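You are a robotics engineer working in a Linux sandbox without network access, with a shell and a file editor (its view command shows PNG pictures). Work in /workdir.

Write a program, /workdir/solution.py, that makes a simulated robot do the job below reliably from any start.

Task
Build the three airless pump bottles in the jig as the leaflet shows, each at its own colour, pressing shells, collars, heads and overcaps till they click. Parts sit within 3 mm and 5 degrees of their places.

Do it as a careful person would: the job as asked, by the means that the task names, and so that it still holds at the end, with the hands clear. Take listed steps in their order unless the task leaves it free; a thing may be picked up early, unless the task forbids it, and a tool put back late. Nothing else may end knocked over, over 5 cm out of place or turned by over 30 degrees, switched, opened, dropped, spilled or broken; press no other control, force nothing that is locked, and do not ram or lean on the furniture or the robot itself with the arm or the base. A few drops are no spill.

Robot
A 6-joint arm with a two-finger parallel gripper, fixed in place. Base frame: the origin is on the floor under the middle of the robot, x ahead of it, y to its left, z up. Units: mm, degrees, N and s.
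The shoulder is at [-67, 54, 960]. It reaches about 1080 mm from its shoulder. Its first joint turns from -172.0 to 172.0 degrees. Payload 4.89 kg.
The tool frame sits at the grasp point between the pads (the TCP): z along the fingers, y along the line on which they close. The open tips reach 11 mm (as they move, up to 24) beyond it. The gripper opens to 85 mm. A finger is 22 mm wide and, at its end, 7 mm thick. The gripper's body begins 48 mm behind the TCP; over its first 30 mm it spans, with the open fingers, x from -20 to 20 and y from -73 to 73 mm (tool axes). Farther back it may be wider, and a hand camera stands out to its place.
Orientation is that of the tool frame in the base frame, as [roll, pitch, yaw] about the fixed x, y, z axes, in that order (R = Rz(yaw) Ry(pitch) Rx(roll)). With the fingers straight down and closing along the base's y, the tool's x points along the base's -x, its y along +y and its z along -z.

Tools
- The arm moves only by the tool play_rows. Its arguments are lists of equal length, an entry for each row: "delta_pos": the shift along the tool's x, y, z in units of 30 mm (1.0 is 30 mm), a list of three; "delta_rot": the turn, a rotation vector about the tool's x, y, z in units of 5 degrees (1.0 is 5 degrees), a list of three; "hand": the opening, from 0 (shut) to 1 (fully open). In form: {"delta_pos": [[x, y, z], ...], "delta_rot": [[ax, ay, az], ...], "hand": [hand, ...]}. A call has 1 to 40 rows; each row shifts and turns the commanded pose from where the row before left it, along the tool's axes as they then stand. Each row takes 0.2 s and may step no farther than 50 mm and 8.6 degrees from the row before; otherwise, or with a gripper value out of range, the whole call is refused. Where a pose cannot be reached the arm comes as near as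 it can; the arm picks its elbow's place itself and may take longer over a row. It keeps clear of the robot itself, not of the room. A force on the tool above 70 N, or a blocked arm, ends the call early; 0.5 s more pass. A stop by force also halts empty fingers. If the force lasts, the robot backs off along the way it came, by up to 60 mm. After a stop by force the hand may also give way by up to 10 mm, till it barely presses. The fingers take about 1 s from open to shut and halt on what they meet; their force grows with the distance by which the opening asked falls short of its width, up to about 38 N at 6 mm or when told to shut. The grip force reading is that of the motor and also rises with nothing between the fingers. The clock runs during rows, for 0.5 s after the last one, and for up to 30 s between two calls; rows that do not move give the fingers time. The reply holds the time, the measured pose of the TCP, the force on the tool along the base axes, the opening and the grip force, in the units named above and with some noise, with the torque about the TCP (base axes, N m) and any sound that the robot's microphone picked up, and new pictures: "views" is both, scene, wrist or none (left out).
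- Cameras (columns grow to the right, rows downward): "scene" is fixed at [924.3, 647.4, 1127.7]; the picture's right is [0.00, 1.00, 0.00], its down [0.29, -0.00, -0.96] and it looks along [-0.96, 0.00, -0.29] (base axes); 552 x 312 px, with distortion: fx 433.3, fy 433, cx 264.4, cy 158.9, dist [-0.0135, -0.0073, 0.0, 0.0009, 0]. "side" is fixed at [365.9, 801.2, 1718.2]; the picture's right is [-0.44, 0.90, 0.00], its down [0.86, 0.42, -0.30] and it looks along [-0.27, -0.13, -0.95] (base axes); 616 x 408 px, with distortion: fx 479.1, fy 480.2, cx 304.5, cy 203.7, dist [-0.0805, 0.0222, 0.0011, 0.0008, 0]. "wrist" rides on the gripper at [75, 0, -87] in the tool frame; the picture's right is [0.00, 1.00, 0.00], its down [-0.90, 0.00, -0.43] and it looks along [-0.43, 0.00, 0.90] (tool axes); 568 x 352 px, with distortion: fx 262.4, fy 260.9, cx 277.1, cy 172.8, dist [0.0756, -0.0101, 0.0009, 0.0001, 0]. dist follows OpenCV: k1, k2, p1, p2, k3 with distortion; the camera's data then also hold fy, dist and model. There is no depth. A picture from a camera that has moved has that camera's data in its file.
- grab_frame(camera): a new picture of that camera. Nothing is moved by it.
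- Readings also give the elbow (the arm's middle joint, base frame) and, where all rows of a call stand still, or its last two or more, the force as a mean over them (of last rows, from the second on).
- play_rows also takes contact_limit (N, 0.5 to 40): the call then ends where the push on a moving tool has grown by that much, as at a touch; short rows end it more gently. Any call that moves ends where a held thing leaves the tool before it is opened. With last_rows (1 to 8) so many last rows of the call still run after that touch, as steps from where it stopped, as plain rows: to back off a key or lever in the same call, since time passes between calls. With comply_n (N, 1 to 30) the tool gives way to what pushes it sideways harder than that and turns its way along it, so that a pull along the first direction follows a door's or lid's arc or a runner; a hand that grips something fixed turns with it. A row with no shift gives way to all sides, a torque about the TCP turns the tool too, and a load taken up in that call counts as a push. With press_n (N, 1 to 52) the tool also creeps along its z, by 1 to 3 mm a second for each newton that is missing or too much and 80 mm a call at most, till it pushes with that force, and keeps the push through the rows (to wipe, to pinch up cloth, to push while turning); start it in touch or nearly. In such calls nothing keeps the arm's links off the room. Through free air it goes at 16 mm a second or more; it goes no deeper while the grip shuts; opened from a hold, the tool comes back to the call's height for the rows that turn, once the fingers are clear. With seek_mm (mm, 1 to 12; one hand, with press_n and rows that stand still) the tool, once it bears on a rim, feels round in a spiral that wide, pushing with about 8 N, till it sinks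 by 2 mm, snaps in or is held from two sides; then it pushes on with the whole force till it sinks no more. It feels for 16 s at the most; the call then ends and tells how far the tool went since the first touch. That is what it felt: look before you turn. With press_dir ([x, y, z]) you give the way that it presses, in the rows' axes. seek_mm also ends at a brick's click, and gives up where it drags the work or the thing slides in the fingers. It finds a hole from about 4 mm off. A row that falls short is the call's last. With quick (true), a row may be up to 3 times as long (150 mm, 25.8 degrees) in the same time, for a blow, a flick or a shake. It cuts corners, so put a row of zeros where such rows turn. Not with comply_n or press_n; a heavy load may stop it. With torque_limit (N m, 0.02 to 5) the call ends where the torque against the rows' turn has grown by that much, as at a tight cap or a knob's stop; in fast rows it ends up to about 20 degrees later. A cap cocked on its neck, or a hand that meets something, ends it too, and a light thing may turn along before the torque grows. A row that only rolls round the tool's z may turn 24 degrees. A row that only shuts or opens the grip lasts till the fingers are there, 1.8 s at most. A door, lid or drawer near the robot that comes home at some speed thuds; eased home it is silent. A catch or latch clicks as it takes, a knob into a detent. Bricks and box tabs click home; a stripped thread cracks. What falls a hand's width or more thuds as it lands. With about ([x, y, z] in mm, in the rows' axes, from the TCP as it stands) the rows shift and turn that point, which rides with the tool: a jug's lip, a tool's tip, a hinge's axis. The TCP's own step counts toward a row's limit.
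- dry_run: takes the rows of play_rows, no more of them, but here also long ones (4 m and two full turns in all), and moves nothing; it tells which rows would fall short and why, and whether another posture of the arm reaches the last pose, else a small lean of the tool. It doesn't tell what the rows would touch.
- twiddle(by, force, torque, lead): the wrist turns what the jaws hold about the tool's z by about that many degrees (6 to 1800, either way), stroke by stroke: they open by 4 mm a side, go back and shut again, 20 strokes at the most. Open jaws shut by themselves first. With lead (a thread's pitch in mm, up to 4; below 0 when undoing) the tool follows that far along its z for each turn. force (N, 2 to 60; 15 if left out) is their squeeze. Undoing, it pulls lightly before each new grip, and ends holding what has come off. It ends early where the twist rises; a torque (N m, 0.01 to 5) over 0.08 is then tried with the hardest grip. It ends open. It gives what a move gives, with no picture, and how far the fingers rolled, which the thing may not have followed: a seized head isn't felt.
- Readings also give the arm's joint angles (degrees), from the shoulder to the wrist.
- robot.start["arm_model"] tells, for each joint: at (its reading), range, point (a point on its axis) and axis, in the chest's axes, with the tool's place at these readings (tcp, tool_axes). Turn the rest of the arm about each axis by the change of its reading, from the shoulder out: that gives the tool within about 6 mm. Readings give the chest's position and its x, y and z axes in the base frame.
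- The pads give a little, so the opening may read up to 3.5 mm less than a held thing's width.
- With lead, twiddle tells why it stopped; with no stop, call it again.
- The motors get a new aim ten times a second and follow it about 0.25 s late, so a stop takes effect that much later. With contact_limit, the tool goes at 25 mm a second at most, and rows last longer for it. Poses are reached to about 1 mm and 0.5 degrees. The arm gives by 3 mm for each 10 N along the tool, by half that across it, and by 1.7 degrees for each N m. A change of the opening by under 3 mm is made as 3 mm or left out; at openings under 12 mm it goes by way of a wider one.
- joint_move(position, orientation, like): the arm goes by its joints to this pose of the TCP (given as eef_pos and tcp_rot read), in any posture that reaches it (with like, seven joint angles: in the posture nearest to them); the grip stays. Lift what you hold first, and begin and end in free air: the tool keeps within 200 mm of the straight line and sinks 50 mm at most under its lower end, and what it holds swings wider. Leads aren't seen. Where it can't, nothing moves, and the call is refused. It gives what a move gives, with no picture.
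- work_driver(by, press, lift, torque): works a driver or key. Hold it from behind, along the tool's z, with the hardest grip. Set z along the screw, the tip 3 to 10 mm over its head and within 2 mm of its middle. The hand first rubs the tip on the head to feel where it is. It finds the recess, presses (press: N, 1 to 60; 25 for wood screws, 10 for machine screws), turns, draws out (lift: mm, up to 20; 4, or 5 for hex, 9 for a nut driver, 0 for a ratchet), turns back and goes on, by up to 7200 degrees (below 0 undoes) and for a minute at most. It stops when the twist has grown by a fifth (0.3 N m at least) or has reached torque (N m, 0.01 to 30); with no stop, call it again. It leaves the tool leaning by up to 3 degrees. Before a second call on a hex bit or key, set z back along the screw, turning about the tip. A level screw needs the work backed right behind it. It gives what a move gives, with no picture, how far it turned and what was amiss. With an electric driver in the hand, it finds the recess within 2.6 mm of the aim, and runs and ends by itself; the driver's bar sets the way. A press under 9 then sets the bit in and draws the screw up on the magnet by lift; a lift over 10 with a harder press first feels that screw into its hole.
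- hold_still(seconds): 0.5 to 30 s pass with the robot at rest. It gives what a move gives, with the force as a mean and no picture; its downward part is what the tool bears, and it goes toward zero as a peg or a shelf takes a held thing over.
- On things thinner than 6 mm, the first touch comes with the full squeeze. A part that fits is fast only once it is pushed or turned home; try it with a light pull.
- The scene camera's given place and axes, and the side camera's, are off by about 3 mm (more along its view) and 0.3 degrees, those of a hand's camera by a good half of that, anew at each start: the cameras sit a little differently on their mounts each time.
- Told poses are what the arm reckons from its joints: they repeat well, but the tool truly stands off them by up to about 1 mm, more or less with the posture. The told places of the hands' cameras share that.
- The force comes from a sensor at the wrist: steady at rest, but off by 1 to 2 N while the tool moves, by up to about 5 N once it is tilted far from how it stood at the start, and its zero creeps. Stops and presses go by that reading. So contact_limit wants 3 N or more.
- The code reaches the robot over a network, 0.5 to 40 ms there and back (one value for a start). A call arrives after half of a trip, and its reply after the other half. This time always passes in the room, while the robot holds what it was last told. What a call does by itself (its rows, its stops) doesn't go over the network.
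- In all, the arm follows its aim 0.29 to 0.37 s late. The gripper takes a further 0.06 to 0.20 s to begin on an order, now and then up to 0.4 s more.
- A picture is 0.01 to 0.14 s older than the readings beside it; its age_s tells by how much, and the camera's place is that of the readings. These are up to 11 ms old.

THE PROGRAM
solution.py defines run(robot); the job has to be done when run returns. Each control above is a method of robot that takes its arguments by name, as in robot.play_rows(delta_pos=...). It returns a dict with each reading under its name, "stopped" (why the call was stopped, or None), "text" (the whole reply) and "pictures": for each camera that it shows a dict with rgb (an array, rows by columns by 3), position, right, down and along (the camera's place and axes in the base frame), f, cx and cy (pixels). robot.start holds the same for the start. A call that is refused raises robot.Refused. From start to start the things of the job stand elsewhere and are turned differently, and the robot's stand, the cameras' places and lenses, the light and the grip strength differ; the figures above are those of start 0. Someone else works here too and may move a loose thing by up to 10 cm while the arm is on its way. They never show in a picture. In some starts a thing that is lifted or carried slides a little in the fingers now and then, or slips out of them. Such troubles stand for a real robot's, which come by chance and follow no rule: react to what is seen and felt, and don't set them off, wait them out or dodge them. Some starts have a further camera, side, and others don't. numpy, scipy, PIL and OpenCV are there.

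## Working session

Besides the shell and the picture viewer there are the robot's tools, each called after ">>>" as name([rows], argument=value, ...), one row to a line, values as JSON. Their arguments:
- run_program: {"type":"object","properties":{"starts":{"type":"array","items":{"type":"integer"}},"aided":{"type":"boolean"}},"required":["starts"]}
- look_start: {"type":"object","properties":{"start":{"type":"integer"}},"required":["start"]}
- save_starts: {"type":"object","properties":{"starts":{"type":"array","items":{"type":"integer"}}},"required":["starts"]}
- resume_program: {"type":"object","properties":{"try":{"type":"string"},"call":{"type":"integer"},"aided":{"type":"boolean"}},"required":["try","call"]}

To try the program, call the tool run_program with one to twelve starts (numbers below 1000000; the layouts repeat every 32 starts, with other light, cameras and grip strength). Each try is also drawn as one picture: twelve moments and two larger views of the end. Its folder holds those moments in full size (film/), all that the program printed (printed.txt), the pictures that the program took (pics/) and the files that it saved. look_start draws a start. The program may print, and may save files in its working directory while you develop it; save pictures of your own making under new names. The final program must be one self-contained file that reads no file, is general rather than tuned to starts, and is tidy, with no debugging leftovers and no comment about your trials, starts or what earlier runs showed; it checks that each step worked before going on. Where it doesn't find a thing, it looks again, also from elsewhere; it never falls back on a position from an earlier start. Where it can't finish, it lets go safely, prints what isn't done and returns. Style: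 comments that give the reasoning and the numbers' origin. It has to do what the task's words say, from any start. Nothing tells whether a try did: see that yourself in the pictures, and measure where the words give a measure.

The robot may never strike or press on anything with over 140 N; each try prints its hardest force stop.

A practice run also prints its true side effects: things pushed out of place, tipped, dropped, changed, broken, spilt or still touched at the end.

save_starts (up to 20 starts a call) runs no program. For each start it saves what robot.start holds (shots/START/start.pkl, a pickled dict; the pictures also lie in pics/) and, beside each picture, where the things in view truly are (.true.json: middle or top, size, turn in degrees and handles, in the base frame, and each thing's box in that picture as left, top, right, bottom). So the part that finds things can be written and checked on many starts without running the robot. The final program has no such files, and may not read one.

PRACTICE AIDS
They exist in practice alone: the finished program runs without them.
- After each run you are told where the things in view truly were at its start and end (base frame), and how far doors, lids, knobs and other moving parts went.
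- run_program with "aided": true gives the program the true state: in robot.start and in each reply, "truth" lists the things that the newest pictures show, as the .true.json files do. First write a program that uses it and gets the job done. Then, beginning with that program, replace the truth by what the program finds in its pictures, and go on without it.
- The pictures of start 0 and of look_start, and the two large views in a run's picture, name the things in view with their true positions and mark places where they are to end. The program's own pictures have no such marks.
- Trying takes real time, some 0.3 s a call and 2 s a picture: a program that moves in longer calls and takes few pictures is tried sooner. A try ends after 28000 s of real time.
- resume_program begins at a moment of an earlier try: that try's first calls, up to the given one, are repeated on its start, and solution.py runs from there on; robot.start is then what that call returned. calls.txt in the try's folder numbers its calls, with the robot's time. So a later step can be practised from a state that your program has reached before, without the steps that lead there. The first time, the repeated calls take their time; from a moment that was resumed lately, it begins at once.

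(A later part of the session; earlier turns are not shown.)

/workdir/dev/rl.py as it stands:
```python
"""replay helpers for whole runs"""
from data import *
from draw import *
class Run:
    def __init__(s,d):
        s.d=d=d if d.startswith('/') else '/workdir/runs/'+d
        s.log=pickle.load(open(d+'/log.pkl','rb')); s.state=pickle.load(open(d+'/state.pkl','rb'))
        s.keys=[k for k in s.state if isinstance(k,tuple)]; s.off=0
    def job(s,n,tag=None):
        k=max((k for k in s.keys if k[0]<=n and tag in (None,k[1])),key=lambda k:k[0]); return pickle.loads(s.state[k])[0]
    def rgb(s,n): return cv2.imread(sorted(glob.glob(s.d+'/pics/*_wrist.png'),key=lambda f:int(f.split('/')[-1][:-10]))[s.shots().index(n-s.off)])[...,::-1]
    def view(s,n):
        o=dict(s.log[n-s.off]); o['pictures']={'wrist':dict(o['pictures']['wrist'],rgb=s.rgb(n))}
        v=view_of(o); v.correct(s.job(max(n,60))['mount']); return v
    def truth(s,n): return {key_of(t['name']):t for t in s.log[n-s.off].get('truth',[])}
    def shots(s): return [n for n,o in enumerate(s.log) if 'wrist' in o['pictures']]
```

```bash
cd /workdir; cat src/f_job.py
```

```text
# --------------------------------------------------------------------------
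# The job
# --------------------------------------------------------------------------

# Views of the table: the target in the jig's frame, the camera's side and incline, its distance.
JIG_VIEWS = [((0, -10, 0), 0, 35, 260), ((0, -10, 0), -90, 40, 280),
             ((0, -10, 0), 180, 35, 260), ((0, -10, 0), -90, 0, 230)]
MAT_VIEWS = [((-290, -70, -20), 180, 15, 340), ((-110, -70, -20), 180, 20, 340), ((70, -70, -20), 180, 25, 340),
             ((250, -70, -20), 180, 30, 340), ((200, -140, -20), -90, 30, 360), ((-30, -140, -20), -90, 30, 360),
             ((-260, -140, -20), -90, 30, 360), ((-230, 20, -20), 0, 30, 340)]
OUTER_VIEWS = [((-400, 100, -20), -45, 25, 340), ((-480, -120, -20), 0, 25, 340), ((0, 90, -20), -90, 15, 300),
               ((330, 100, -20), -135, 25, 340), ((480, -120, -20), 180, 25, 340)]
GOOD_MATCH = 0.36       # a part that is there meets half of its edges or so, a wrong guess a quarter
GRIP_PUSH = 15.0        # parts begin to creep between the pads at about 25 N
RIM_PUSH = 7.0          # and, borne on one side only, to tip between them at about 12 N
HARDEST_PRESS = 58.0    # push fits take up to 45 N, and the robot stops at 70
MOST_ROUNDS = 10        # for one part; a slip takes two or three
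NOZZLE_TOLERANCE = 1.2  # of the 5 degrees allowed: a picture errs by 1, and the overcap may roll the bottle by 2


class Job:
    def __init__(self, robot):
        self.arm, self.room, self.mount = Arm(robot), None, np.zeros(6)
        self.surveys, self.unsure = 0, False
        self.done = {colour: 0 for colour in COLOURS}       # steps of the leaflet
        self.alarmed, self.rounds, self.faults = set(), collections.Counter(), {}

    # ---- Moving and looking

    @property
    def joints(self):
        return np.delete(self.arm.reply["joint angles"], 2)

    def balls(self):
        if self.arm.held:
            return np.vstack([hand_balls(2 * self.arm.held.shape.radius), self.arm.held.balls()])
        return hand_balls(self.arm.opening)

    def go(self, pose, opening=None):
        """The empty hand passes above the tallest part (88 mm), wherever that may have been put.
        A held part travels as low as is clear, so that it has not far to fall."""
        self.arm.opening = self.arm.opening if opening is None else opening
        level = self.room.jig.mat_z + (50 if self.arm.held else 105)
        rows = route(self.arm.aim, pose, self.balls(), self.room.solids(), level)
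        if rows is None:
            raise Trouble("no clear way")
        self.arm.follow(rows)

    def picture(self):
        view = self.arm.picture()
        view.correct(self.mount)
        return view

    def look(self, target, side, incline, distance):
        """A view of the target from as near that side (in the jig's frame) as there is room for."""
        wish = self.room.jig.R @ (heading(side) * np.sin(np.radians(incline)) + UP * np.cos(np.radians(incline)))
        solids = self.room.solids()
        poses = (pose for farther in (0, 60, 120)
                 for pose in viewpoints(target, wish, distance + farther, self.joints)[:60]
                 if clearance([pose], hand_balls(FULL_OPENING), solids, spare=12) >= 1)
        for pose in itertools.islice(poses, 6):
            if route(self.arm.aim, pose, hand_balls(FULL_OPENING), solids, self.room.jig.mat_z + 105):
                self.go(pose, FULL_OPENING)
                return self.picture()
        raise Trouble("no place to look from")

    def look_round(self, places, shift=0):
        views = []
        for target, *how in places:
            with contextlib.suppress(Trouble):
                views.append(self.look(self.room.jig.to_base(np.add(target, shift)), *how))
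        return views

    # ---- Learning the table

    def find_jig(self):
        """A fixed camera tells on which side of the robot the purple parts lie; the hand looks there,
        from well above the table.  It does not sweep the room, whose walls it cannot see."""
        for name, picture in sorted(self.arm.robot.start["pictures"].items()):
            fixed = View(picture)
            pixels = np.argwhere(fixed.colour["purple"] > 0.8)[:, ::-1]
            if name == "wrist" or not len(pixels):
                continue
            rays = fixed.rays(pixels)
            rays = rays[rays[:, 2] < -0.1]
            # A table to work at is about 180 mm below the shoulder.
            parts_at = np.median(fixed.position + rays * (HUB[2] - 180 - fixed.position[2]) / rays[:, 2:], axis=0)
            for off, reach in ((0, 690), (-15, 690), (15, 690), (-15, 560), (15, 560), (-30, 560), (30, 560)):
                azimuth = azimuth_of(parts_at - HUB) + off
                pose = HUB + heading(azimuth) * reach + 100 * UP, tool_down(azimuth + 180, -10)
                rows = route(self.arm.aim, pose, self.balls(), [], HUB[2] + 80)
                if rows:
                    self.arm.follow(rows)
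                    view = self.picture()
                    if spot_jig(view):
                        return view
        raise Trouble("the jig is not to be seen")

    def learn_table(self, shift):
        """Finds the jig, calibrates the camera on it and finds the parts.  Pictures leave the jig's
        height unsure by 2 mm, so it is felt once the way down to it is known to be free."""
        views = [self.find_jig()]
        self.room = Room(spot_jig(views[0]))
        # One view may misjudge its distance by a fifth, so the hand stays far off till two agree.
        for side in (-90, 0, 180):
            views += self.look_round([((0, -10, 0), side, 20, 400)], shift)
            jig, share = locate_jig(views)
            self.room = Room(jig)
            if share > 0.8 and len(views) > 1:
                break
        else:
            raise Trouble("the jig is not to be made out")
        views += self.look_round(JIG_VIEWS + MAT_VIEWS, shift)
        jig, self.mount, share = fit_jig(self.room.jig, views)
        if share < 0.8:
            raise Trouble("the jig's edges do not fit")
        self.room = Room(jig)
        self.room.measure(views)
        self.find_parts(views)
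        jig, self.mount, _ = fit_jig(jig, views, touched=self.feel_jig())
        rough, self.room = self.room, Room(jig)
        self.room.measure(views)
        self.room.loose = rough.loose
        for key, part in rough.loose.items():
            self.room.loose[key] = self.room.refine(part, views)

    def begin(self):
        """Learns the table; if that fails, twice more from slightly other places."""
        for shift in (0, 30 * heading(45)):
            with contextlib.suppress(Trouble):
                return self.learn_table(shift)
            self.mount = np.zeros(6)
        self.learn_table(30 * heading(225))

    def feel_jig(self):
        """The height of the jig's top, midway between two pockets on the robot's side."""
        jig = self.room.jig
        spot = min(jig.to_base([[-40, 0, 0], [40, 0, 0]]), key=lambda spot: np.linalg.norm(spot - HUB))
        pose = plan_touch(spot, 0.0, 40, self.room.solids(), self.joints)
        self.go(backed(pose, 40), 0.0)
        self.arm.line(*backed(pose, 4), rest=2)
        for force, _ in self.push(pose[0][2] - 6):
            if force > 8:
                break
        felt = spot[2] + self.arm.p[2] - pose[0][2]
        self.arm.line(*backed(pose, 40))
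        if abs(felt - spot[2]) > 4:
            raise Trouble("the jig's top is not where it was seen")
        return felt

    def find_parts(self, views):
        """Finds all parts that are not built in.  One that has been handled may be on its bottle already."""
        room = self.room
        room.loose = {}
        for colour in COLOURS:
            kinds = STEPS[self.done[colour]:]
            if kinds:
                room.search(views, colour, kinds)
            if kinds and (kinds[0], colour) in room.handled:
                seat = room.seat(kinds[0], colour)
                heights = np.arange(0, engagement(*seat.key) + 3, 3.0)
                fits = [room.refine(Part(*seat.key, seat.at(z), UP), views) for z in heights]
                fits = [fit for fit in fits if fit.match > GOOD_MATCH] + [room.loose.get(seat.key)]
                if any(fits):
                    room.loose[seat.key] = max(filter(None, fits), key=lambda fit: fit.support)

    def survey(self):
        """Looks over the table anew, each time from slightly other places, and beyond the mat
        if something is missing."""
        self.surveys += 1
        shift = 30 * heading(100 * self.surveys)
        views = self.look_round(MAT_VIEWS + JIG_VIEWS[1:2], shift)
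        known = dict(self.room.loose)
        self.find_parts(views)
        if len(self.room.loose) + sum(self.done.values()) < len(STEPS) * len(COLOURS):
            self.room.loose = {**known, **self.room.loose}
            self.find_parts(views + self.look_round(OUTER_VIEWS, shift))

    def confirm(self, key, views):
        """The part as the newest views show it.  Something may have been moved meanwhile."""
        part = self.room.refine(self.room.loose[key], views)
        # On its bottle, much of a part is seen against its own colour.
        if part.match < GOOD_MATCH - 0.08 * self.room.on_bottle(part):
            raise Trouble("the %s is not where it was" % part)
        self.room.loose[key] = part
        # One look over the table settles it; what is stray even then is a bit of the background.
        if (key not in self.alarmed and not self.room.on_bottle(part)
                and self.room.stray_colour(views[-1], part.middle) > 120):
            self.alarmed.add(key)
            raise Trouble("something has moved near the %s" % part)
        if part.kind == "head" and part.axis[2] > 0.9:
            # A collar's shine can look like a nozzle, so on a bottle only one in front of its own wall counts.
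            facing = 50 if self.room.on_bottle(part) else 180
            part.nozzle = find_nozzle(part, views[0], self.room.solids([key])[1:], facing)
        return part

    # ---- Handling parts

    def push(self, floor):
        """Lowers the TCP step by step, to that height at the most, and yields the force and the
        step's progress each time.  The arm gives 0.55 mm a newton, so 2.5 mm add under 5 N."""
        arm, zero, progress = self.arm, self.arm.force[2], 0.0
        while arm.p[2] > floor + 0.2:
            before = arm.p[2]
            arm.line(arm.aim[0] - UP * min(2.5 + progress / 2, max(before - floor, 2.5)))
            progress = before - arm.p[2]
            yield arm.force[2] - zero, progress

    def unload(self):
        """Takes the push off by asking for the height that the tool has, less 1.5 mm (under 3 N):
        the arm springs back a little, and would lift the part again."""
        p, R = self.arm.aim
        self.arm.follow([(np.r_[p[:2], max(self.arm.p[2] - 1.5, p[2])], R)] * 2)

    def grip(self, move, view):
        """Looks once more from just above, then closes on the part."""
        arm, pick = self.arm, move.pick
        self.go(backed(pick.pose, HOVER), pick.opening)
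        part = self.confirm(pick.part.key, [view, self.picture()])
        pose = pose_for(move.held, part, pick.pose[1])
        if (angle(part.axis, pick.part.axis) > 12 or np.linalg.norm(part.middle - pick.part.middle) > 6
                or grip_clearance(pose, part, pick.opening, self.room.solids([part.key], part.colour)) < 0.5):
            raise Trouble("the %s lies otherwise than planned" % part)
        arm.line(*backed(pose, 35))
        arm.line(*pose, step=5, contact_limit=10)
        arm.settle(pose[0])
        arm.set_opening(0.0)
        if abs(arm.width - 2 * part.shape.radius) > 3.5:
            arm.set_opening(pick.opening)
            raise Trouble("the fingers missed the %s" % part)
        # The fingers have brought its axis into their middle plane.
        held = self.room.loose.pop(part.key).relative_to(*arm.pose)
        self.room.handled.add(part.key)
        self.room.tumbled.add(part.key)
        arm.held = held.moved([0, -held.middle[1], 0], np.degrees(np.cross(held.axis, unit(held.axis * [1, 0, 1]))))

    def let_go(self, opening):
        """Opens, notes where the part is and rises clear of it."""
        arm = self.arm
        part = arm.held.carried(*arm.pose)
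        sticks = self.room.on_bottle(part) and part.kind != "foot"
        self.room.loose[part.key], arm.held = part if sticks else self.room.rested(part), None
        if angle(part.axis, UP) < 15:
            self.room.tumbled.discard(part.key)
        else:
            self.unsure = True      # it may roll or tip
        arm.set_opening(opening)
        arm.line(*backed(arm.aim, 20), step=10)
        arm.line(*backed(arm.aim, HOVER - 20))

    def measure_held(self, view):
        """Where the part truly is in the fingers.  It can slide between the pads and turn about
        the line on which they close; where it no longer fits, such changes are tried."""
        R, part = self.arm.R, self.arm.held.carried(*self.arm.pose)
        fit = fit_edges(part, [view], [], R * [1.2, 1, 0.6], R * [0.3, 0.7, 0.3], (3, 2, 1.5, 1.5))
        starts = [part.moved(R @ [x, 0, z], R[:, 1] * spin) for x, z, spin in grid([-4, 0, 4], [0, 4, 9], [-10, 0, 10])]
        slides = {slid: np.linalg.norm(slid.middle - part.middle) for start in starts
                  for slid in [fit_edges(start, [view], [], R * [3, 1, 3], R * [0.3, 6, 0.3])]}
        # More freedom alone wins some edges, the more the farther it goes, so a slide has to earn its length.
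        slid = max(slides, key=lambda slid: slid.support - 4 * slides[slid])
        fit = slid if slid.match > fit.match + 0.07 + 0.012 * slides[slid] else fit
        if fit.match < 0.3:
            raise Trouble("the %s is not to be made out in the fingers" % part)
        self.arm.held = fit.relative_to(*self.arm.pose)

    def measure_bottle(self, colour, view):
        """A bottle has 1.3 mm of play in its pocket; finds where its top is now.  Its many rims
        are easily taken for each other, so the fit starts from all round the pocket's middle."""
        bottle = Part(*self.room.bottles[colour].key, self.room.jig.pocket(colour), UP)
        others = self.room.solids([bottle.key])[1:] + self.arm.held.carried(*self.arm.pose).solids()
        if len(bottle.edges(view, others)[0]) < 60:
            return
        fits = [fit_edges(bottle.moved(off), [view], others, np.diag([1, 1, 0.3]), np.eye(3) * 0.2, (2, 1.5, 1.5))
                for off in [np.zeros(3), *ring(1.5, 0, 6)[0]]]
        fit = max(fits, key=lambda fit: fit.match - 0.01 * np.sum((fit.top - bottle.top) ** 2))
        if fit.match < 0.25:
            raise Trouble("the %s bottle is not where it was" % colour)
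        off = (fit.top - bottle.top) * [1, 1, 0]
        self.room.bottles[colour] = bottle.moved(unit(off) * min(np.linalg.norm(off), 1.8))

    def hover_over(self, goal, height, put):
        """Brings the held part that far above the goal, and looks how it sits in the fingers.
        A lean of up to 40 degrees takes the camera over the part; the hand then stays back to see past it."""
        p, R = pose_for(self.arm.held, goal.moved(height * UP), put.pose[1])
        lean = 90 - angle(R[:, 0], UP)
        back = p - unit(R[:, 0] * [1, 1, 0]) * 1.3 * lean * (0 < lean < 40), R
        self.go(back if clearance([back], self.balls(), self.room.solids()) >= 1 else (p, R))
        view = self.picture()
        self.measure_held(view)
        return view

    def come_down(self, goal, height, put):
        """Lowers the part to that far above the goal, and gives the pose that reaches the goal."""
        arm, pose = self.arm, pose_for(self.arm.held, goal, put.pose[1])
        if np.linalg.norm((pose[0] - arm.p)[:2]) > 4:
            arm.line(np.r_[pose[0][:2], arm.aim[0][2]], step=15)
        arm.line(pose[0] + height * UP, pose[1], step=12)
        arm.settle(goal.base + height * UP - arm.R @ arm.held.base, within=0.3)
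        return pose

    def put_down(self, put):
        """Sets the held part on the mat, by feel from 12 mm up in case it has slid."""
        self.go(pose_for(self.arm.held, put.part.moved(30 * UP), put.pose[1]))
        pose = self.come_down(put.part, 12, put)
        for force, _ in self.push(pose[0][2] - 8):
            if force > 3:
                break
        self.unload()
        self.let_go(put.opening)

    def drag(self, move):
        """Bears lightly on a lying part's back and draws it along."""
        arm, (p, R) = self.arm, move.pick.pose
        self.go(backed((p, R), HOVER), move.pick.opening)
        arm.line(p + 25 * UP)
        arm.line(p + 6 * UP, step=5, contact_limit=10)
        for force, _ in self.push(p[2] - 4):
            if force > 4:
                break
        arm.line(arm.aim[0] + move.put.pose[0] - p, step=3, contact_limit=15)
        self.room.loose[move.put.part.key] = move.put.part
        arm.line(*backed(arm.aim, 15), step=3)
        arm.line(*backed(arm.aim, HOVER - 15))

    def insert(self, put):
        """Leads the held part into its place and lets it go; one that will not enter is measured anew."""
        arm, (kind, colour) = self.arm, self.arm.held.key
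        depth, above = engagement(kind, colour), LET_GO_ABOVE.get(kind, 0.0)
        for _ in range(3):
            view = self.hover_over(self.room.seat(kind, colour), depth + PEEK, put)
            if colour in self.room.bottles:
                self.measure_bottle(colour, view)
            goal = self.room.seat(kind, colour).moved(above * UP)
            solids = self.room.solids(working_on=colour)
            if grip_clearance(pose_for(arm.held, goal, put.pose[1]), goal, put.opening, solids) < -2:
                raise Trouble("the %s has slid too far in the fingers" % goal)
            pose = self.come_down(goal, depth - above + 3, put)
            if self.feel_in(pose[0][2] - 3 * (above == 0)):
                return self.let_go(put.opening)
            arm.line(*backed(arm.aim, 15), step=5)
        raise Trouble("the %s does not go in" % arm.held)

    def feel_in(self, floor):
        """Pushes the held part down and tells whether it has entered.  The fits have about half a
        millimetre of play.  Where it bears on the rim, the torque shows on which side: a part that
        goes over the rim is moved towards that side, one that goes inside it away from there."""
        arm, inside = self.arm, self.arm.held.kind in ("foot", "refill")
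        for step in (0.7, 0.7, 0.7, 0.5, 0.5):
            start, zero = arm.p, np.array([arm.force, arm.torque])
            for force, progress in self.push(floor):
                part = arm.held.carried(*arm.pose)
                # A refill rubs from the rim on.
                most = GRIP_PUSH if self.room.entered(part) or part.kind == "refill" else RIM_PUSH
                if force > most and (progress < 1 or force > 1.5 * most):
                    break
            part, (force, torque) = arm.held.carried(*arm.pose), np.array([arm.force, arm.torque]) - zero
            side = unit(np.cross(UP, torque - np.cross(part.base - arm.p, force)))
            self.unload()
            if self.room.entered(part):
                return True
            start = start + side * (-step if inside else step)
            arm.line(np.r_[arm.aim[0][:2], start[2]])
            arm.settle(start, within=0.3)
        return False

    def press_home(self, part):
        """Presses with the fingertips till the part has clicked, if it is one that does,
        and goes no farther; the height at which the tips stop must be that of its seat.
        They are apart on a shell's rim and beside a collar's stem, else shut."""
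        arm, room = self.arm, self.room
        seat = room.seat(*part.key)
        seat = seat.moved((part.top - seat.top) * [1, 1, 0])
        opening, below_top = {"shell": (20.0, 0), "collar": (13.0, 10)}.get(part.kind, (0.0, 0))
        proud = max(part.base[2] - seat.base[2], 0)
        solids = room.solids([part.key], part.colour)
        pose = plan_touch(seat.top - below_top * UP, opening, proud + 30, solids, self.joints)
        self.go(backed(pose, proud + 30), opening)
        arm.line(*backed(pose, proud + 5), step=12)
        arm.settle(backed(pose, proud + 5)[0], within=0.6)
        if part.kind in ("foot", "refill"):
            arm.clicked.add(part.key)
        for force, progress in self.push(pose[0][2] - 5):
            at_rest = arm.p[2] < pose[0][2] + 2 and force > 15 and progress < 0.4
            on_rim = arm.p[2] > pose[0][2] + engagement(*part.key) - 1.5 and force > 25
            if force > HARDEST_PRESS or on_rim or (at_rest and part.key in arm.clicked):
                break
        off = arm.p[2] - pose[0][2]
        self.unload()
        arm.line(*backed(pose, proud + 30), step=20)
        room.loose[part.key] = seat.moved(max(off, 0) * UP)
        # Under the press, fingertips and parts give by up to 2 mm.
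        if not -3.5 < off < 1.8:
            raise Trouble("the %s stands %.1f mm off its seat" % (part, off))
        if part.key not in arm.clicked:
            # One that is at its seat after a second hardest press has clicked unheard.
            arm.clicked.add(part.key)
            raise Trouble("the %s has not clicked" % part)

    def twist_nozzle(self, colour):
        """Looks at a head on its bottle, and turns it towards the labels if it is off."""
        key, arm, room = ("head", colour), self.arm, self.room
        for side in (-90, 0, 180, 90):
            view = self.look(room.loose[key].top, side, 35, 160)
            head = self.confirm(key, [view])
            # 0.25 mm off the axis make a degree, and the whole bottle gives the axis better than the head alone.
            others = room.solids([key, room.bottles[colour].key])[1:]
            whole = Part("built head", colour, head.base - head.shape.seat * UP, UP)
            whole = fit_edges(whole, [view], others, np.diag([2, 2, 1.0]), np.eye(3) * 0.3, (3, 2, 1.5, 1.5))
            head = room.loose[key] = Part(*key, whole.at(head.shape.seat), whole.axis)
            head.nozzle = find_nozzle(head, view, others, 50)
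            if head.nozzle is not None:
                break
        else:
            raise Trouble("the %s's nozzle is not to be seen" % head)
        off = wrap(room.jig.yaw - 90 - azimuth_of(head.nozzle))
        if abs(off) < NOZZLE_TOLERANCE + 0.15 * self.rounds[key]:
            return False
        spin = np.clip(off, -60, 60) * UP
        move = plan_move(head, head.moved(np.zeros(3), spin), room.solids([key], colour), self.joints)
        if not move:
            raise Trouble("no room to turn the %s" % head)
        self.grip(move, view)
        turned = arm.held.carried(*arm.aim).moved(np.zeros(3), spin)
        arm.line(turned.base - turn(spin) @ arm.aim[1] @ arm.held.base, turn(spin) @ arm.aim[1], step=5, rest=1)
        self.let_go(move.put.opening)
        return True

    # ---- The order of the work

    def choose(self, keys):
        """The part to take next and its planner: as a rule one of these that can be fitted, else one
        that can be put where that is possible, else a neighbour that is in the way."""
        room, near = self.room, self.joints
        wanted = [room.loose[key] for key in keys if key in room.loose]
        for part in room.loose.values():
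            # What the growing bottles would shut in is fetched while it can be.
            if self.rounds[part.key] < 3 and not room.on_bottle(part) and not can_grip(room.foreseen(part), part, near):
                for planner in (plan_fitting, plan_parking)[part not in wanted:]:
                    if planner(room, part, near):
                        return part, planner
        for planner, part in itertools.product((plan_fitting, plan_parking), wanted):
            if room.entered(part) or planner(room, part, near):
                return part, planner
        for part in wanted:
            if plan_dragging(room, part, near):
                return part, plan_dragging
            seat = room.seat(*part.key)
            gaps = {other: min(np.linalg.norm(other.middle - at.middle) for at in (part, seat))
                    for other in room.loose.values() if other is not part and not room.on_bottle(other)}
            neighbours = sorted((other for other in gaps if gaps[other] < 150), key=gaps.get)
            planner = functools.partial(plan_parking, keep_from=(part, seat))
            for gone in [[other] for other in neighbours] + [neighbours]:
                if plan_fitting(room.without(gone), part, near) or plan_parking(room.without(gone), part, near):
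                    for other in gone:
                        if planner(room, other, near):
                            return other, planner
        self.rounds.update(keys)
        for thing in room.clutter if wanted else ():
            # Card and cloth take no harm from a brush, so the hand may now come close to them.
            thing.margin = 2.0
        raise Trouble("no way to grip it" if wanted else "it is not to be seen")

    def advance(self, keys):
        """Handles one part: as a rule, from the table till it is home in its bottle."""
        arm, room = self.arm, self.room
        part, planner = self.choose(keys)
        self.rounds.update([part.key] + ([] if part.key in keys else keys))
        arm.working_on = part.key
        # From straight above, flat tops glare and rims merge; each round looks from another side.
        view = self.look(part.middle, 30 - 120 * self.rounds[part.key], 22, 190)
        part = self.confirm(part.key, [view])
        if not room.entered(part):
            move = planner(room, part, self.joints)
            if not move:
                return
            if planner is plan_dragging:
                return self.drag(move)
            self.grip(move, view)
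            arm.line(*backed(arm.aim, 30), step=10)
            if planner is not plan_fitting:
                self.hover_over(move.put.part, 30, move.put)
                return self.put_down(move.put)
            self.insert(move.put)
            part = self.confirm(part.key, [self.picture()])
            if not room.entered(part):
                raise Trouble("the %s did not stay in its place" % part)
        self.press_home(part)
        if part.kind == "head" and self.twist_nozzle(part.colour):
            return
        floor = np.r_[room.loose.pop(part.key).top[:2], room.jig.pocket(part.colour)[2]]
        room.bottles[part.colour] = Part("built " + part.kind, part.colour, floor, UP)
        self.done[part.colour] += 1

    def free_hand(self):
        """Rises out of whatever went wrong, and sets down a part that is still in the fingers."""
        arm = self.arm
        if joints_for(*backed(arm.aim, 40)) is not None:
            arm.line(*backed(arm.aim, 40), step=10)
        if arm.held:
            self.put_down(plan_putting_down(self.room, arm.held, arm.pose, self.joints))

    def build(self):
        """Each step is done for all bottles before the next.  After any trouble the table is
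        looked over anew; a bottle whose part has had its rounds is left as it is."""
        for step, kind in enumerate(STEPS):
            while True:
                keys = [(kind, colour) for colour in COLOURS if self.done[colour] == step]
                keys = sorted((key for key in keys if self.rounds[key] < MOST_ROUNDS), key=self.rounds.__getitem__)
                if not keys:
                    break
                try:
                    if self.unsure:
                        self.recover(keys)
                    self.advance(keys)
                except Trouble as trouble:
                    self.unsure = True
                    self.faults.update({key: trouble for key in keys})

    def recover(self, keys):
        try:
            self.free_hand()
            self.survey()
        except Trouble:
            self.rounds.update(keys)
            raise
        self.unsure = False

    def finish(self):
        """Takes the hand clear, looks the bottles over and gives what is left undone."""
        room = self.room
        lacking = [(STEPS[step], colour) for colour, step in self.done.items() if step < len(STEPS)]
        undone = ["the %s bottle lacks its %s and what follows (%s)"
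                  % (colour, kind, self.faults.get((kind, colour), "too many tries")) for kind, colour in lacking]
        try:
            self.free_hand()
            view = self.look(room.jig.to_base([0, 0, 60]), -90, 30, 320)
        except Trouble as trouble:
            return undone + ["the last look at the bottles (%s)" % trouble]
        for colour, bottle in room.bottles.items():
            fit = fit_edges(bottle, [view], room.solids([bottle.key])[1:], np.diag([1.5, 1.5, 0.5]), np.eye(3) * 0.5)
            if self.done[colour] == len(STEPS) and fit.match < GOOD_MATCH:
                undone.append("the %s bottle is not seen standing whole in its pocket" % colour)
        return undone


def run(robot):
    job = Job(robot)
    try:
        job.begin()
    except Trouble as trouble:
        undone = ["no bottle is begun (%s)" % trouble]
    else:
        job.build()
        undone = job.finish()
    print("Not done: " + "; ".join(undone) if undone else "All three bottles are built.")
```

```bash
cd /workdir; cat src/e_grips.py
```

```text
# --------------------------------------------------------------------------
# Grips
# --------------------------------------------------------------------------

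HOVER = 65.0            # from this far above a grip the camera sees the part between the fingers
PEEK = 40.0             # with this gap it sees a bottle's top past the held part
# The fingers would meet the jig's top or the shell's rim, so these two are let go above their seats.
LET_GO_ABOVE = {"foot": 3.5, "refill": 28.0}
Hold = collections.namedtuple("Hold", "part lean azimuths cost")        # its part is in the tool frame
Stance = collections.namedtuple("Stance", "cost part pose opening")
Move = collections.namedtuple("Move", "held pick put")


def holds(part, aims_nozzle):
    """The ways to hold a part by its barrel.  The tool leans from the part's axis, so one that
    lies can be stood up; a point of the axis lies a few mm behind the fingertips."""
    shape, tip = part.shape, tip_reach(2 * part.shape.radius)
    # The pads miss a nozzle that is within 45 degrees of the tool's x, either way.
    sides = grid([0, 180], np.arange(-36, 37, 12)).sum(1)
    azimuths = sides[:, None] if aims_nozzle else [sides if part.nozzle is not None else np.arange(0, 360, 15)]
    leans = [0] + [way * lean for lean in (8, 15, 25, 35, 45, 55, 65, 75, 90, 105, 120, 135) for way in (1, -1)]
    stations = [at for at in shape.barrel - np.array([0, 3, 6, 10, 15, 22, 36, 50, 64]) if at > 0]
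    for lean, station, depth in itertools.product(leans, stations, (8, 3)):
        axis = np.array([np.sin(np.radians(lean)), 0, -np.cos(np.radians(lean))])
        held = Part(*part.key, (tip - depth) * UP - station * axis, axis)
        x, _, z = held.at(np.arange(0.5, shape.barrel)[:, None]).T
        touching = np.sum((np.abs(x) < 11) & (z < tip) & (z > tip - 38))
        x, _, z, _ = held.balls().T
        if touching >= 6 and not np.any((z < -42) & (np.abs(x) < 30)) and (lean or depth == 8):
            # A long line of contact keeps the part from turning between the pads.
            for choice in azimuths:
                yield Hold(held, lean, choice, 12 / min(touching, 20) + (8 - depth) / 8)


def backed(pose, distance):
    """The pose that far up, in the plane of the pads."""
    p, R = pose
    return p + distance * unit(UP - R[:, 1] * R[2, 1]), R


def pose_for(held, goal, R):
    """The pose, turned as little from R as may be, that puts the held part at the goal."""
    axis = R @ held.axis
    R = turn(unit(np.cross(axis, goal.axis)) * angle(axis, goal.axis)) @ R
    if held.nozzle is not None and goal.nozzle is not None:
        R = turn(-azimuth_of(R @ held.nozzle @ goal.frame) * goal.axis) @ R
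    return goal.base - R @ held.base, R


def grip_clearance(pose, part, opening, solids):
    """Clearance of the hand as it holds the part there, and as it comes or leaves open."""
    way = [backed(pose, distance) for distance in (0, 12, 25, 45, HOVER)]
    least = clearance([pose], hand_balls(2 * part.shape.radius), solids)
    return least if least < 1 else min(least, clearance(way, hand_balls(opening), solids))


def awkwardness(pose, rise, near):
    """What speaks against a pose that is to be reached from rise mm above, where the arm is
    most stretched; near are the joint angles that it comes from.  Each joint keeps 3 degrees
    for corrections, and an elbow or a wrist that is nearly straight tracks badly."""
    p, R = backed(pose, rise + 5)
    q = joints_for(p, R, slack=-3.0)
    if q is None:
        return np.inf
    straightness = max(30 - q[2], 0) + max(abs(q[4] - 90) - 55, 0)
    return (angle(R[:, 2], -UP) / 40) ** 2 + (R[2, 1] / 0.25) ** 2 + np.abs(q - near).max() / 500 + straightness / 25


def stances(hold, part, near):
    """The poses that hold the part that way, the least awkward first."""
    Rs = part.frame @ Rotation.from_euler("z", hold.azimuths, degrees=True).as_matrix() @ tool_down(0, hold.lean)
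    # The pads stay nearly upright, and the fingers within 68 degrees of straight down.
    poses = [(part.base - R @ hold.part.base, R) for R in Rs[(np.abs(Rs[:, 2, 1]) < 0.45) & (Rs[:, 2, 2] < -0.37)]]
    rise = max(HOVER, engagement(*part.key) - LET_GO_ABOVE.get(part.kind, 0) + PEEK)
    found = [Stance(awkwardness(pose, rise, near), part, pose, None) for pose in poses]
    return sorted((stance for stance in found if stance.cost < np.inf), key=lambda stance: stance.cost)


def clearest(candidates, solids, below):
    """The best of the stances once their clearance counts too, if it costs less than below."""
    best = None
    for stance, gap in itertools.product(candidates, (8.0, 4.5)):
        cost, opening = stance.cost + (8 - gap) / 5, 2 * (stance.part.shape.radius + gap)
        if cost < below:
            room = grip_clearance(stance.pose, stance.part, opening, solids)
            cost += 0.4 * (3 - room) ** 2
            if room >= 1 and cost < below:
                best, below = stance._replace(cost=cost, opening=opening), cost
    return best


def plan_move(part, goal, solids, near):
    """The best hold, with the stances that take the part where it is and leave it at the
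    goal; or None.  Holds are tried by their least possible cost, till none can do better."""
    options = []
    for hold in holds(part, aims_nozzle=goal.nozzle is not None):
        picks = stances(hold, part, near)
        puts = stances(hold, goal, near) if picks else []
        if puts:
            options.append((hold.cost + picks[0].cost + puts[0].cost, hold, picks, puts))
    best, below = None, np.inf
    for least, hold, picks, puts in sorted(options, key=lambda option: option[0]):
        if least < below:
            pick = clearest(picks, solids, below - hold.cost - puts[0].cost)
            put = pick and clearest(puts, solids, below - hold.cost - pick.cost)
            if put:
                best, below = Move(hold.part, pick, put), hold.cost + pick.cost + put.cost - 0.05
    return best


def plan_fitting(room, part, near):
    """The move that takes the part straight to its bottle, or None."""
    goal = room.seat(*part.key).moved(UP * LET_GO_ABOVE.get(part.kind, 0))
    if part.nozzle is None:
        goal.nozzle = None
    return plan_move(part, goal, room.solids([part.key], part.colour), near)


def can_grip(room, part, near):
    solids = room.solids([part.key])
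    return any(clearest(stances(hold, part, near), solids, np.inf) for hold in holds(part, aims_nozzle=False))


def rests(room, part, keep_from=()):
    """Poses for the part on free spots: standing, or else lying with its top more or less towards
    the robot, from where a leaning hand can take it.  A collar rolls from its side onto its stem,
    and no hold turns it all the way back; let go 25 degrees off plumb, it drops onto its base."""
    spots = room.free_spots(part, keep_from)
    postures = [(0, [0])] + [(25, range(0, 360, 60))] * (part.kind == "collar") + [(90, [0, 60, -60])]
    places = [(spot, turn(tilt * heading(azimuth_of(HUB - spot) + off + 90)) @ UP)
              for tilt, offs in postures for spot in spots for off in offs]
    return [room.rested(Part(*part.key, spot - part.shape.length / 2 * axis, axis)) for spot, axis in places]


def plan_parking(room, part, near, keep_from=()):
    """The move to a free spot from which the part can be fitted, or None."""
    for goal in rests(room, part, keep_from) if can_grip(room, part, near) else ():
        move = plan_move(part, goal, room.solids([part.key]), near)
        if move and plan_fitting(room, goal, near) and can_grip(room.foreseen(goal), goal, near):
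            return move
    return None


def plan_dragging(room, part, near):
    """A lying part may be too close to something for a finger to fit between.  Then the fingertips
    straddle its back, 44 degrees down either side, and draw it across to where it can be gripped."""
    radius, solids = part.shape.radius, room.solids([part.key])
    opening, astride = 1.4 * radius, []
    for lean in (90, 75, 105, 60, 120) if abs(part.axis[2]) < 0.2 else ():
        axis = np.array([np.sin(np.radians(lean)), 0, -np.cos(np.radians(lean))])
        edge = np.array([11 * np.sign(lean - 90), 0, tip_reach(opening)])
        held = Part(*part.key, edge + 0.71 * radius * np.cross(axis, [0, 1, 0]) - part.shape.barrel / 2 * axis, axis)
        astride += stances(Hold(held, lean, np.arange(0, 360, 8), 0.0), part, near)
    for distance in (40, -40, 60, -60, 28, -28, 20, -20, 16, -16, 12, -12) if astride else ():
        shift = distance * unit(np.cross(UP, part.axis))
        goal, shares = part.moved(shift), np.linspace(0, 1, 5)
        swept = np.vstack([part.moved(share * shift + UP).balls()[:, :3] for share in shares[1:]])
        blocked = min(solid.distance(swept).min() for solid in solids) < -1
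        if blocked or room.floor(goal.middle) != room.floor(part.middle):
            continue
        for pick in sorted(astride, key=lambda stance: stance.cost):
            p, R = pick.pose
            way = [backed((p + share * shift, R), up) for share in shares for up in (0, 30, HOVER)]
            if clearance(way, hand_balls(opening), solids) >= 1:
                if can_grip(room, goal, near):
                    return Move(None, pick._replace(opening=opening), Stance(0.0, goal, (p + shift, R), opening))
                break
    return None


def plan_putting_down(room, held, pose, near):
    """The stance that leaves a part on a free spot, however it is held: at rest if the hand
    can bring that about, else just as it hangs, with the hand as low as it can go."""
    part, (p, R) = held.carried(*pose), pose
    hold = Hold(held, np.degrees(np.arctan2(held.axis[0], -held.axis[2])), np.arange(0, 360, 15), 0.0)
    for goal in rests(room, part):
        put = clearest(stances(hold, goal, near), room.solids(), np.inf)
        if put:
            return put
    opening = 2 * held.shape.radius + 9
    balls = hand_balls(opening)
    lowest = min(part.lowest, p[2] + (balls[:, :3] @ R[2] - balls[:, 3]).min() - 2)
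    for spot in room.free_spots(part, ()):
        shift = spot - np.r_[part.middle[:2], lowest]
        if grip_clearance((p + shift + 2 * UP, R), part, opening, room.solids()) >= 1:
            return Stance(0.0, part.moved(shift), (p + shift, R), opening)
    raise Trouble("no place to put the %s down" % held)


def plan_touch(spot, opening, rise, solids, near):
    """The pose in which the fingertips, coming from rise mm above, touch a level face at the spot:
    upright if that is in reach, else leaning, with their lowest edge on it."""
    poses = [(spot - R @ [-11 * np.sign(lean), 0, tip_reach(opening)], R)
             for azimuth, lean in grid(np.arange(0, 360, 15), [0, 8, -8, 15, -15, 25, -25])
             for R in [tool_down(azimuth, lean)]]
    for pose in sorted(poses, key=lambda pose: awkwardness(pose, rise, near) + 0.5 * (pose[1][2, 0] != 0)):
        way = [backed(pose, distance) for distance in np.linspace(3, rise, 6)]
        if clearance(way, hand_balls(opening), solids) >= 1.5:
            return pose
    raise Trouble("no room to press")
```

```bash
cd /workdir; ls runs/022_start1001; head -c 1800 runs/022_start1001/calls.txt; echo; for d in runs/022_*; do echo $d calls $(wc -l < $d/calls.txt) pics $(ls $d/pics/*wrist*.png | wc -l) thud $(grep -ci thud $d/calls.txt) left $(grep -ci "leaves\|left the\|slip" $d/calls.txt) "|" $(tail -1 $d/printed.txt | cut -c1-80); done
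```

```text
calls.txt
film
film.png
pics
printed.txt
solution.py
1 4.2 s play_rows
2 5.0 s play_rows
3 7.2 s play_rows
4 8.0 s play_rows
5 10.4 s play_rows
6 11.2 s play_rows
7 15.4 s play_rows
8 16.2 s play_rows
9 20.0 s play_rows
10 20.8 s play_rows
11 24.7 s play_rows
12 25.5 s play_rows
13 27.9 s play_rows
14 28.7 s play_rows
15 31.7 s play_rows
16 32.6 s play_rows
17 34.6 s play_rows
18 35.4 s play_rows
19 37.4 s play_rows
20 38.2 s play_rows
21 40.4 s play_rows
22 41.2 s play_rows
23 45.0 s play_rows
24 45.9 s play_rows
25 48.2 s play_rows
26 49.1 s play_rows
27 51.5 s play_rows
28 52.3 s play_rows
29 56.1 s play_rows
30 57.0 s play_rows
31 89.4 s play_rows
32 90.8 s play_rows
33 91.7 s play_rows
34 92.5 s play_rows
35 93.4 s play_rows
36 94.4 s play_rows
37 107.6 s play_rows
38 108.5 s play_rows
39 114.9 s play_rows
40 115.8 s play_rows
41 116.7 s play_rows
42 118.9 s play_rows
43 119.8 s play_rows
44 121.8 s play_rows
45 123.1 s play_rows
46 125.6 s play_rows
47 126.4 s play_rows
48 128.0 s play_rows
49 128.9 s play_rows
50 129.7 s play_rows
51 130.6 s play_rows
52 131.4 s play_rows
53 132.2 s play_rows
54 133.1 s play_rows
55 133.9 s play_rows
56 135.0 s play_rows
57 136.4 s play_rows
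58 137.5 s play_rows
59 138.5 s play_rows
60 139.3 s play_rows
61 141.5 s play_rows
62 142.7 s play_rows
63 143.6 s play_rows
64 144.4 s play_rows
65 145.3 s play_rows
66 146.1 s play_rows
67 146.9 s play_rows
68 147.8 s play_rows
69 148.6 s play_rows
70 149.7 s play_rows
71 150.7 s play_rows
72 158.6 s play_rows
73 159.5 s play_rows
74 165.2 s play_rows
75 166.0 s play_rows
76 166.9 s play_rows
77 169.0 s play_rows
78 169.8 s play_rows
79 170.7 s play_rows
80 171.5 s play_rows
81 172.3 s play_rows
82 174.6 s play_rows
83 176.0 s play_rows
84 178.3 s play_rows
85 179.1 s play_rows
86 181.0 s play_rows
87 181.8 s play_rows
88 182.7 s play_rows
8
runs/022_start1001 calls 836 pics 102 thud 0 left 0 | All three bottles are built.
runs/022_start10106 calls 909 pics 107 thud 0 left 0 | All three bottles are built.
runs/022_start11115 calls 927 pics 126 thud 0 left 0 | All three bottles are built.
runs/022_start12128 calls 899 pics 107 thud 0 left 0 | All three bottles are built.
runs/022_start2022 calls 917 pics 180 thud 0 left 0 | Not done: the teal bottle lacks its refill and what follows (no way to grip it)
runs/022_start3039 calls 954 pics 118 thud 0 left 0 | All three bottles are built.
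runs/022_start4044 calls 930 pics 110 thud 0 left 0 | All three bottles are built.
runs/022_start5053 calls 963 pics 118 thud 0 left 0 | All three bottles are built.
runs/022_start6066 calls 954 pics 127 thud 0 left 0 | All three bottles are built.
runs/022_start7075 calls 899 pics 118 thud 0 left 0 | All three bottles are built.
runs/022_start8080 calls 980 pics 150 thud 0 left 0 | All three bottles are built.
runs/022_start9089 calls 891 pics 110 thud 0 left 0 | All three bottles are built.
```

```bash
cd /workdir; cat src/d_arm.py; cat dev/t_far3.py; cat dev/mc_run.py; cat dev/mc_make.py
```

```text
# --------------------------------------------------------------------------
# Room for the arm
# --------------------------------------------------------------------------

@functools.lru_cache(maxsize=None)
def hand_balls(opening):
    """The hand as balls (x, y, z, radius) in the tool frame; the fingers as points."""
    # The knuckles span 146 mm when open and 126 mm when shut.
    palm, knuckles, balls = max(opening / 2 + 28, 56), 63 + 10 * opening / FULL_OPENING, []
    boxes = [*finger_boxes(opening), ((-20, -palm, -92), (20, palm, -50)), ((-12, -knuckles, -90), (12, knuckles, -64))]
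    for (low, high), spacing in zip(boxes, (5, 8, 8, 10) * 2 + (12, 13)):
        points = grid(*[np.linspace(a, b, int(np.ceil(abs(b - a) / spacing)) + 1) for a, b in zip(low, high)])
        points = points[(np.isclose(points, low) | np.isclose(points, high)).any(1)]
        balls.append(np.c_[points, np.zeros(len(points))])
    body = [(0, 0, -88, 40), (0, 0, -115, 42), (0, 0, -145, 44), (0, 0, -175, 46), (0, 0, -205, 46)]
    camera = [(*CAMERA_AT, 24), (58, 0, -105, 18), (42, 0, -120, 20), (-46, 0, -101, 28)]
    return np.vstack(balls + [body, camera])


def clearance(poses, balls, solids, spare=0.0, slack=0.0):
    """The least distance of hand and arm from the solids in these poses, less spare, in
    units of each solid's margin: 1 will do, and more than 3 is no better than 3."""
    points, radii = [], []
    for p, R in poses:
        q = joints_for(p, R, slack)
        if q is None:
            return -np.inf
        # The joints' housings lie within 68 mm of the arm's corners, the links within 55.
        corners = arm_at(q)[2]
        links = np.linspace(corners[:-1], corners[1:], 8)[1:-1].reshape(-1, 3)
        points += [balls[:, :3] @ R.T + p, corners, links]
        radii += [balls[:, 3], np.full(len(corners), 68.0), np.full(len(links), 55.0)]
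    points, radii = np.vstack(points), np.concatenate(radii) + spare
    least = 3.0
    for solid in solids:
        reach = radii + 3 * solid.margin
        near = points[:, 2] - reach < solid.top
        near[near] = np.linalg.norm(points[near] - solid.middle, axis=1) < reach[near] + np.linalg.norm(solid.half)
        if near.any():
            least = min(least, (solid.distance(points[near]) - radii[near]).min() / solid.margin)
    return least


def straight(start, end, step):
    """Poses along a straight line, at most step mm and 8 degrees (a row's limit) apart."""
    (p0, R0), (p1, R1) = start, end
    spin = turn_between(R0, R1)
    count = int(np.ceil(max(np.linalg.norm(p1 - p0) / step, np.linalg.norm(spin) / 8, 1e-6)))
    return [(p0 + (p1 - p0) * k / count, turn(spin * k / count) @ R0) for k in range(1, count + 1)]


def by_joints(q0, q1, step, swing):
    """Poses turned as by an even motion of the joints, which never winds the wrist up.  The TCP
    goes straight with swing 0, and on that motion's own arc with swing 1."""
    ends = arm_at(q0)[0], arm_at(q1)[0]

    def pose(share):
        p, R, _ = arm_at(q0 + share * (q1 - q0))
        return swing * p + (1 - swing) * (ends[0] + share * (ends[1] - ends[0])), R

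    poses = [pose(share) for share in np.linspace(0, 1, 9)]
    count = int(np.ceil(8 * max(max(np.linalg.norm(b[0] - a[0]) / step, np.linalg.norm(turn_between(a[1], b[1])) / 7.5)
                                for a, b in zip(poses, poses[1:])) - 1e-3))
    return [pose(share) for share in np.linspace(0, 1, count + 1)[1:]]


def raised(pose, balls, level):
    """Joints that hold the hand's lowest point at that level, drawn in if it is out of reach."""
    p, R = pose
    p = p + UP * max(0.0, level - p[2] - (balls[:, :3] @ R[2] - balls[:, 3]).min())
    for pull in range(0, 300, 10):
        q = joints_for(p - pull * heading(azimuth_of(p - HUB)), R)
        if q is not None:
            return q
    return None


def route(start, end, balls, solids, level):
    """Rows of a clear way up, across at that level or higher, and down; or None."""
    first, last = joints_for(*start, slack=6.0), joints_for(*end)
    if first is None or last is None:
        return None
    # The way up may begin closer to something than its margin, but must not get worse.
    at_start = min(1, clearance([start], balls, solids, slack=6.0))
    for swing, height in itertools.product((0, 1), level + np.arange(0, 330, 30)):
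        stops = [first, raised(start, balls, height), raised(end, balls, height), last]
        if any(q is None for q in stops):
            continue
        legs = list(zip(stops, stops[1:]))
        up, across, down = (by_joints(a, b, 15, swing) for a, b in legs)
        if (clearance(across or [arm_at(stops[1])[:2]], balls, solids, spare=10) >= 1
                and clearance(down + [end], balls, solids) >= 1
                and (not up or clearance(up, balls, solids, slack=6.0) >= at_start)):
            # The arm lags and cuts corners, so it rests for a row at each.
            rows = [by_joints(a, b, 42, swing) for a, b in legs]
            return [pose for leg in rows if leg for pose in leg + leg[-1:]] + [end]
    return None


# --------------------------------------------------------------------------
# The arm
# --------------------------------------------------------------------------

class Arm:
    """Moves the tool to poses in the base frame; rows are steps from the pose last asked."""

    def __init__(self, robot):
        self.robot = robot
        self.working_on, self.clicked = None, set()     # a click is put down to the part worked on
        self.read(robot.start)
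        self.aim, self.opening = self.pose, FULL_OPENING
        self.held = None            # the part in the fingers, in the tool frame

    def read(self, reply):
        self.reply = reply
        self.p = np.array(reply["eef_pos"], float)
        self.R = Rotation.from_euler("xyz", reply["tcp_rot"], degrees=True).as_matrix()
        self.pose, self.width = (self.p, self.R), reply["width"]
        self.force, self.torque = np.array(reply["ft_force"], float), 1000 * np.array(reply["ft_torque"], float)
        if "snap" in reply["text"]:
            self.clicked.add(self.working_on)

    def play(self, poses, **options):
        for first in range(0, len(poses), 40):
            shifts, turns = [], []
            for p, R in poses[first:first + 40]:
                before = self.aim[1]
                shifts.append(((p - self.aim[0]) @ before / 30).tolist())
                turns.append((turn_between(before, R) @ before / 5).tolist())
                self.aim = (p, R)
            hand = [float(self.opening / FULL_OPENING)] * len(shifts)
            try:
                self.read(self.robot.play_rows(delta_pos=shifts, delta_rot=turns, hand=hand, **options))
                stopped = self.reply["stopped"]
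            except self.robot.Refused as refusal:
                stopped = refusal
            if self.held and self.width < self.held.shape.radius:
                self.held, stopped = None, "the %s slipped out" % self.held
            if stopped:
                self.aim = self.pose
                # Fingertips that have borne on a rim pass for having held it.
                if self.held or "held thing" not in str(stopped):
                    raise Trouble(str(stopped))
                return self.line(*poses[-1])

    def line(self, p, R=None, step=30.0, rest=0, **options):
        end = (np.asarray(p, float), self.aim[1] if R is None else R)
        self.play(straight(self.aim, end, step) + [end] * rest, **options)

    def follow(self, rows):
        """A way that ends in free air.  The arm keeps to about 1 mm, so a far larger difference
        at its end is an error in the reckoning of the pose last asked."""
        self.play(rows)
        if np.linalg.norm(self.p - self.aim[0]) > 3.5 or np.linalg.norm(turn_between(self.R, self.aim[1])) > 1:
            self.aim = self.pose
            self.line(*rows[-1], rest=1)

    def settle(self, p, within=0.4):
        """The joints stick by up to 0.8 mm; asks for a little more till the TCP is there."""
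        for _ in range(4):
            if np.linalg.norm(p - self.p) < within:
                break
            self.line(self.aim[0] + 0.8 * (p - self.p))

    def set_opening(self, opening):
        """The fingers need 0.6 s at the most to begin, and 1 s for their whole way."""
        rows = 2 + int(abs(opening - self.width) / FULL_OPENING * 5)
        self.opening = opening
        self.play([self.aim] * rows)

    def picture(self):
        """The picture may be 0.14 s old and the arm 0.37 s late: it rests first."""
        self.play([self.aim], views="wrist")
        return View(self.reply["pictures"]["wrist"], (self.p, self.R, self.width))


def viewpoints(target, wish, distance, near):
    """Poses that show the target to the wrist camera from about the wished side, the best
    first; of equal ones, those near the given joint angles.  The target lies 8 degrees
    above the picture's middle, clear of the fingers."""
    found = []
    for azimuth, incline in grid(np.arange(0, 360, 15), np.arange(-20, 61, 10)):
        back = heading(azimuth) * np.sin(np.radians(incline)) + UP * np.cos(np.radians(incline))
        R = tool_down(azimuth, angle(CAMERA_ALONG, UP) - 8 - incline)
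        p = target + distance * back - R @ CAMERA_AT
        q = joints_for(p, R)
        if q is not None:
            found.append((angle(back, wish) + 0.08 * np.abs(q - near).max(), (p, R)))
    return [pose for _, pose in sorted(found, key=lambda entry: entry[0])]
from rl import *
import core
cases=pickle.load(open('mc.pkl','rb'))
rooms=[(pickle.load(open('far.pkl','rb')),('refill','teal'))]+[(cases[i][2],cases[i][1]) for i in (155,97,270)]
near=np.array([40,60,50,90,110,0.])
for room,key in rooms:
    p=room.loose[key]; solids=room.solids([key]); r=p.shape.radius; tip=tip_reach(2*r); best=[]
    for t in room.clutter: t.margin=2.
    for lean in (0,8,-8,15,-15,25,-25,*range(35,146,10),*range(-35,-146,-10)):
        axis=np.array([np.sin(np.radians(lean)),0,-np.cos(np.radians(lean))])
        for station in np.arange(3,p.shape.barrel,6.):
            for depth in (3,1.5):
                held=Part(*key,(tip-depth)*UP-station*axis,axis)
                Rs=p.frame@Rotation.from_euler('z',np.arange(0,360,5),degrees=True).as_matrix()@tool_down(0,lean)
                for R in Rs[(np.abs(Rs[:,2,1])<.72)&(Rs[:,2,2]<-.37)]:
                    pose=(p.base-R@held.base,R)
                    if joints_for(*backed(pose,70),slack=-3) is None: continue
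                    c=grip_clearance(pose,p,2*r+6,solids); best.append((round(c,1),lean,station,depth,round(R[2,1],2),round(angle(R[:,2],-UP)),round(azimuth_of(R[:,2]))))
    print(key,len(best),[tuple(map(float,b)) for b in sorted(best)[::-1][:4]])
from rl import *
import time,copy
cases=pickle.load(open('mc.pkl','rb')); part_,of=int(sys.argv[1]),int(sys.argv[2])
only=eval(sys.argv[3]) if len(sys.argv)>3 else range(len(cases))
class J(Job):
    joints=None
    def __init__(s,room): s.room=room; s.rounds=collections.Counter({k:3 for k in room.loose})
for i in list(only)[part_::of]:
    d,key,room,done=cases[i]; j=J(room); p0=room.loose[key]; t0=time.time(); steps=[]
    J.joints=joints_for(HUB+heading(azimuth_of(room.jig.origin-HUB))*600,tool_down(azimuth_of(room.jig.origin-HUB)+180))
    for k in range(5):
        try: part,planner=j.choose([key])
        except Trouble:
            steps.append('none')
            if steps.count('none')>1: break
            continue
        nm=getattr(planner,'__name__','aside')[5:] or 'aside'; steps.append(nm)
        if planner is plan_fitting: break
        m=planner(room,part,j.joints); g=m.put.part
        if 5<angle(g.axis,UP)<45: g=room.rested(Part(*g.key,g.base,UP))
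        room.loose[part.key]=g
    print(i,'OK' if steps[-1]=='fitting' else 'FAIL',d,*key,room.jig.to_local(p0.middle).round(),'reach %.0f'%np.linalg.norm((p0.middle-HUB)[:2]),'tilt %.0f az %.0f'%(angle(p0.axis,UP),wrap(azimuth_of(p0.axis)-azimuth_of(p0.middle-HUB))),','.join(steps),'%.0fs'%(time.time()-t0),flush=True)
from rl import *
rng=np.random.default_rng(1); cases=[]; seen=set()
for d in sorted(glob.glob('/workdir/runs/01[689]_*')+glob.glob('/workdir/runs/021_*'))[::-1]:
    lay=int(d.split('start')[1])%32
    if lay in seen: continue
    seen.add(lay); r=Run(d); ks=[k for k in r.keys if k[1]=='advance']; got=0
    while got<10:
        j=pickle.loads(r.state[ks[rng.integers(len(ks))]])[0]; room=j['room']; room.handled=set()
        step=min(j['done'].values()); keys=[(STEPS[step],c) for c in COLOURS if j['done'][c]==step and (STEPS[step],c) in room.loose]
        if not keys: continue
        key=keys[rng.integers(len(keys))]; old=room.loose[key]
        if room.on_bottle(old) or any(room.on_bottle(p) for p in room.loose.values()): continue
        at=old.middle+rng.uniform(0,.6)*(room.seat(*key).middle-old.middle)+rng.normal(0,50,3)
        u=rng.uniform(); h=heading(rng.uniform(0,360))
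        ax=h if u<.75 or key[0] in('refill',) else (-UP if key[0]!='collar' else unit(h*.78-UP))
        p=room.rested(Part(*key,at-old.shape.length/2*ax,ax))
        if key[0]=='head': p.nozzle=None
        pts=p.moved(UP).balls()[:,:3]
        if min(s.distance(pts).min() for s in room.solids([key]))<0: continue
        if len({room.floor(x) for x in (p.base,p.top,p.middle)})>1 or room.floor(p.middle)>760: continue
        room.loose[key]=p; cases.append((d[-11:],key,room,j['done'])); got+=1
pickle.dump(cases,open('mc.pkl','wb')); print(len(cases),len(seen))
```

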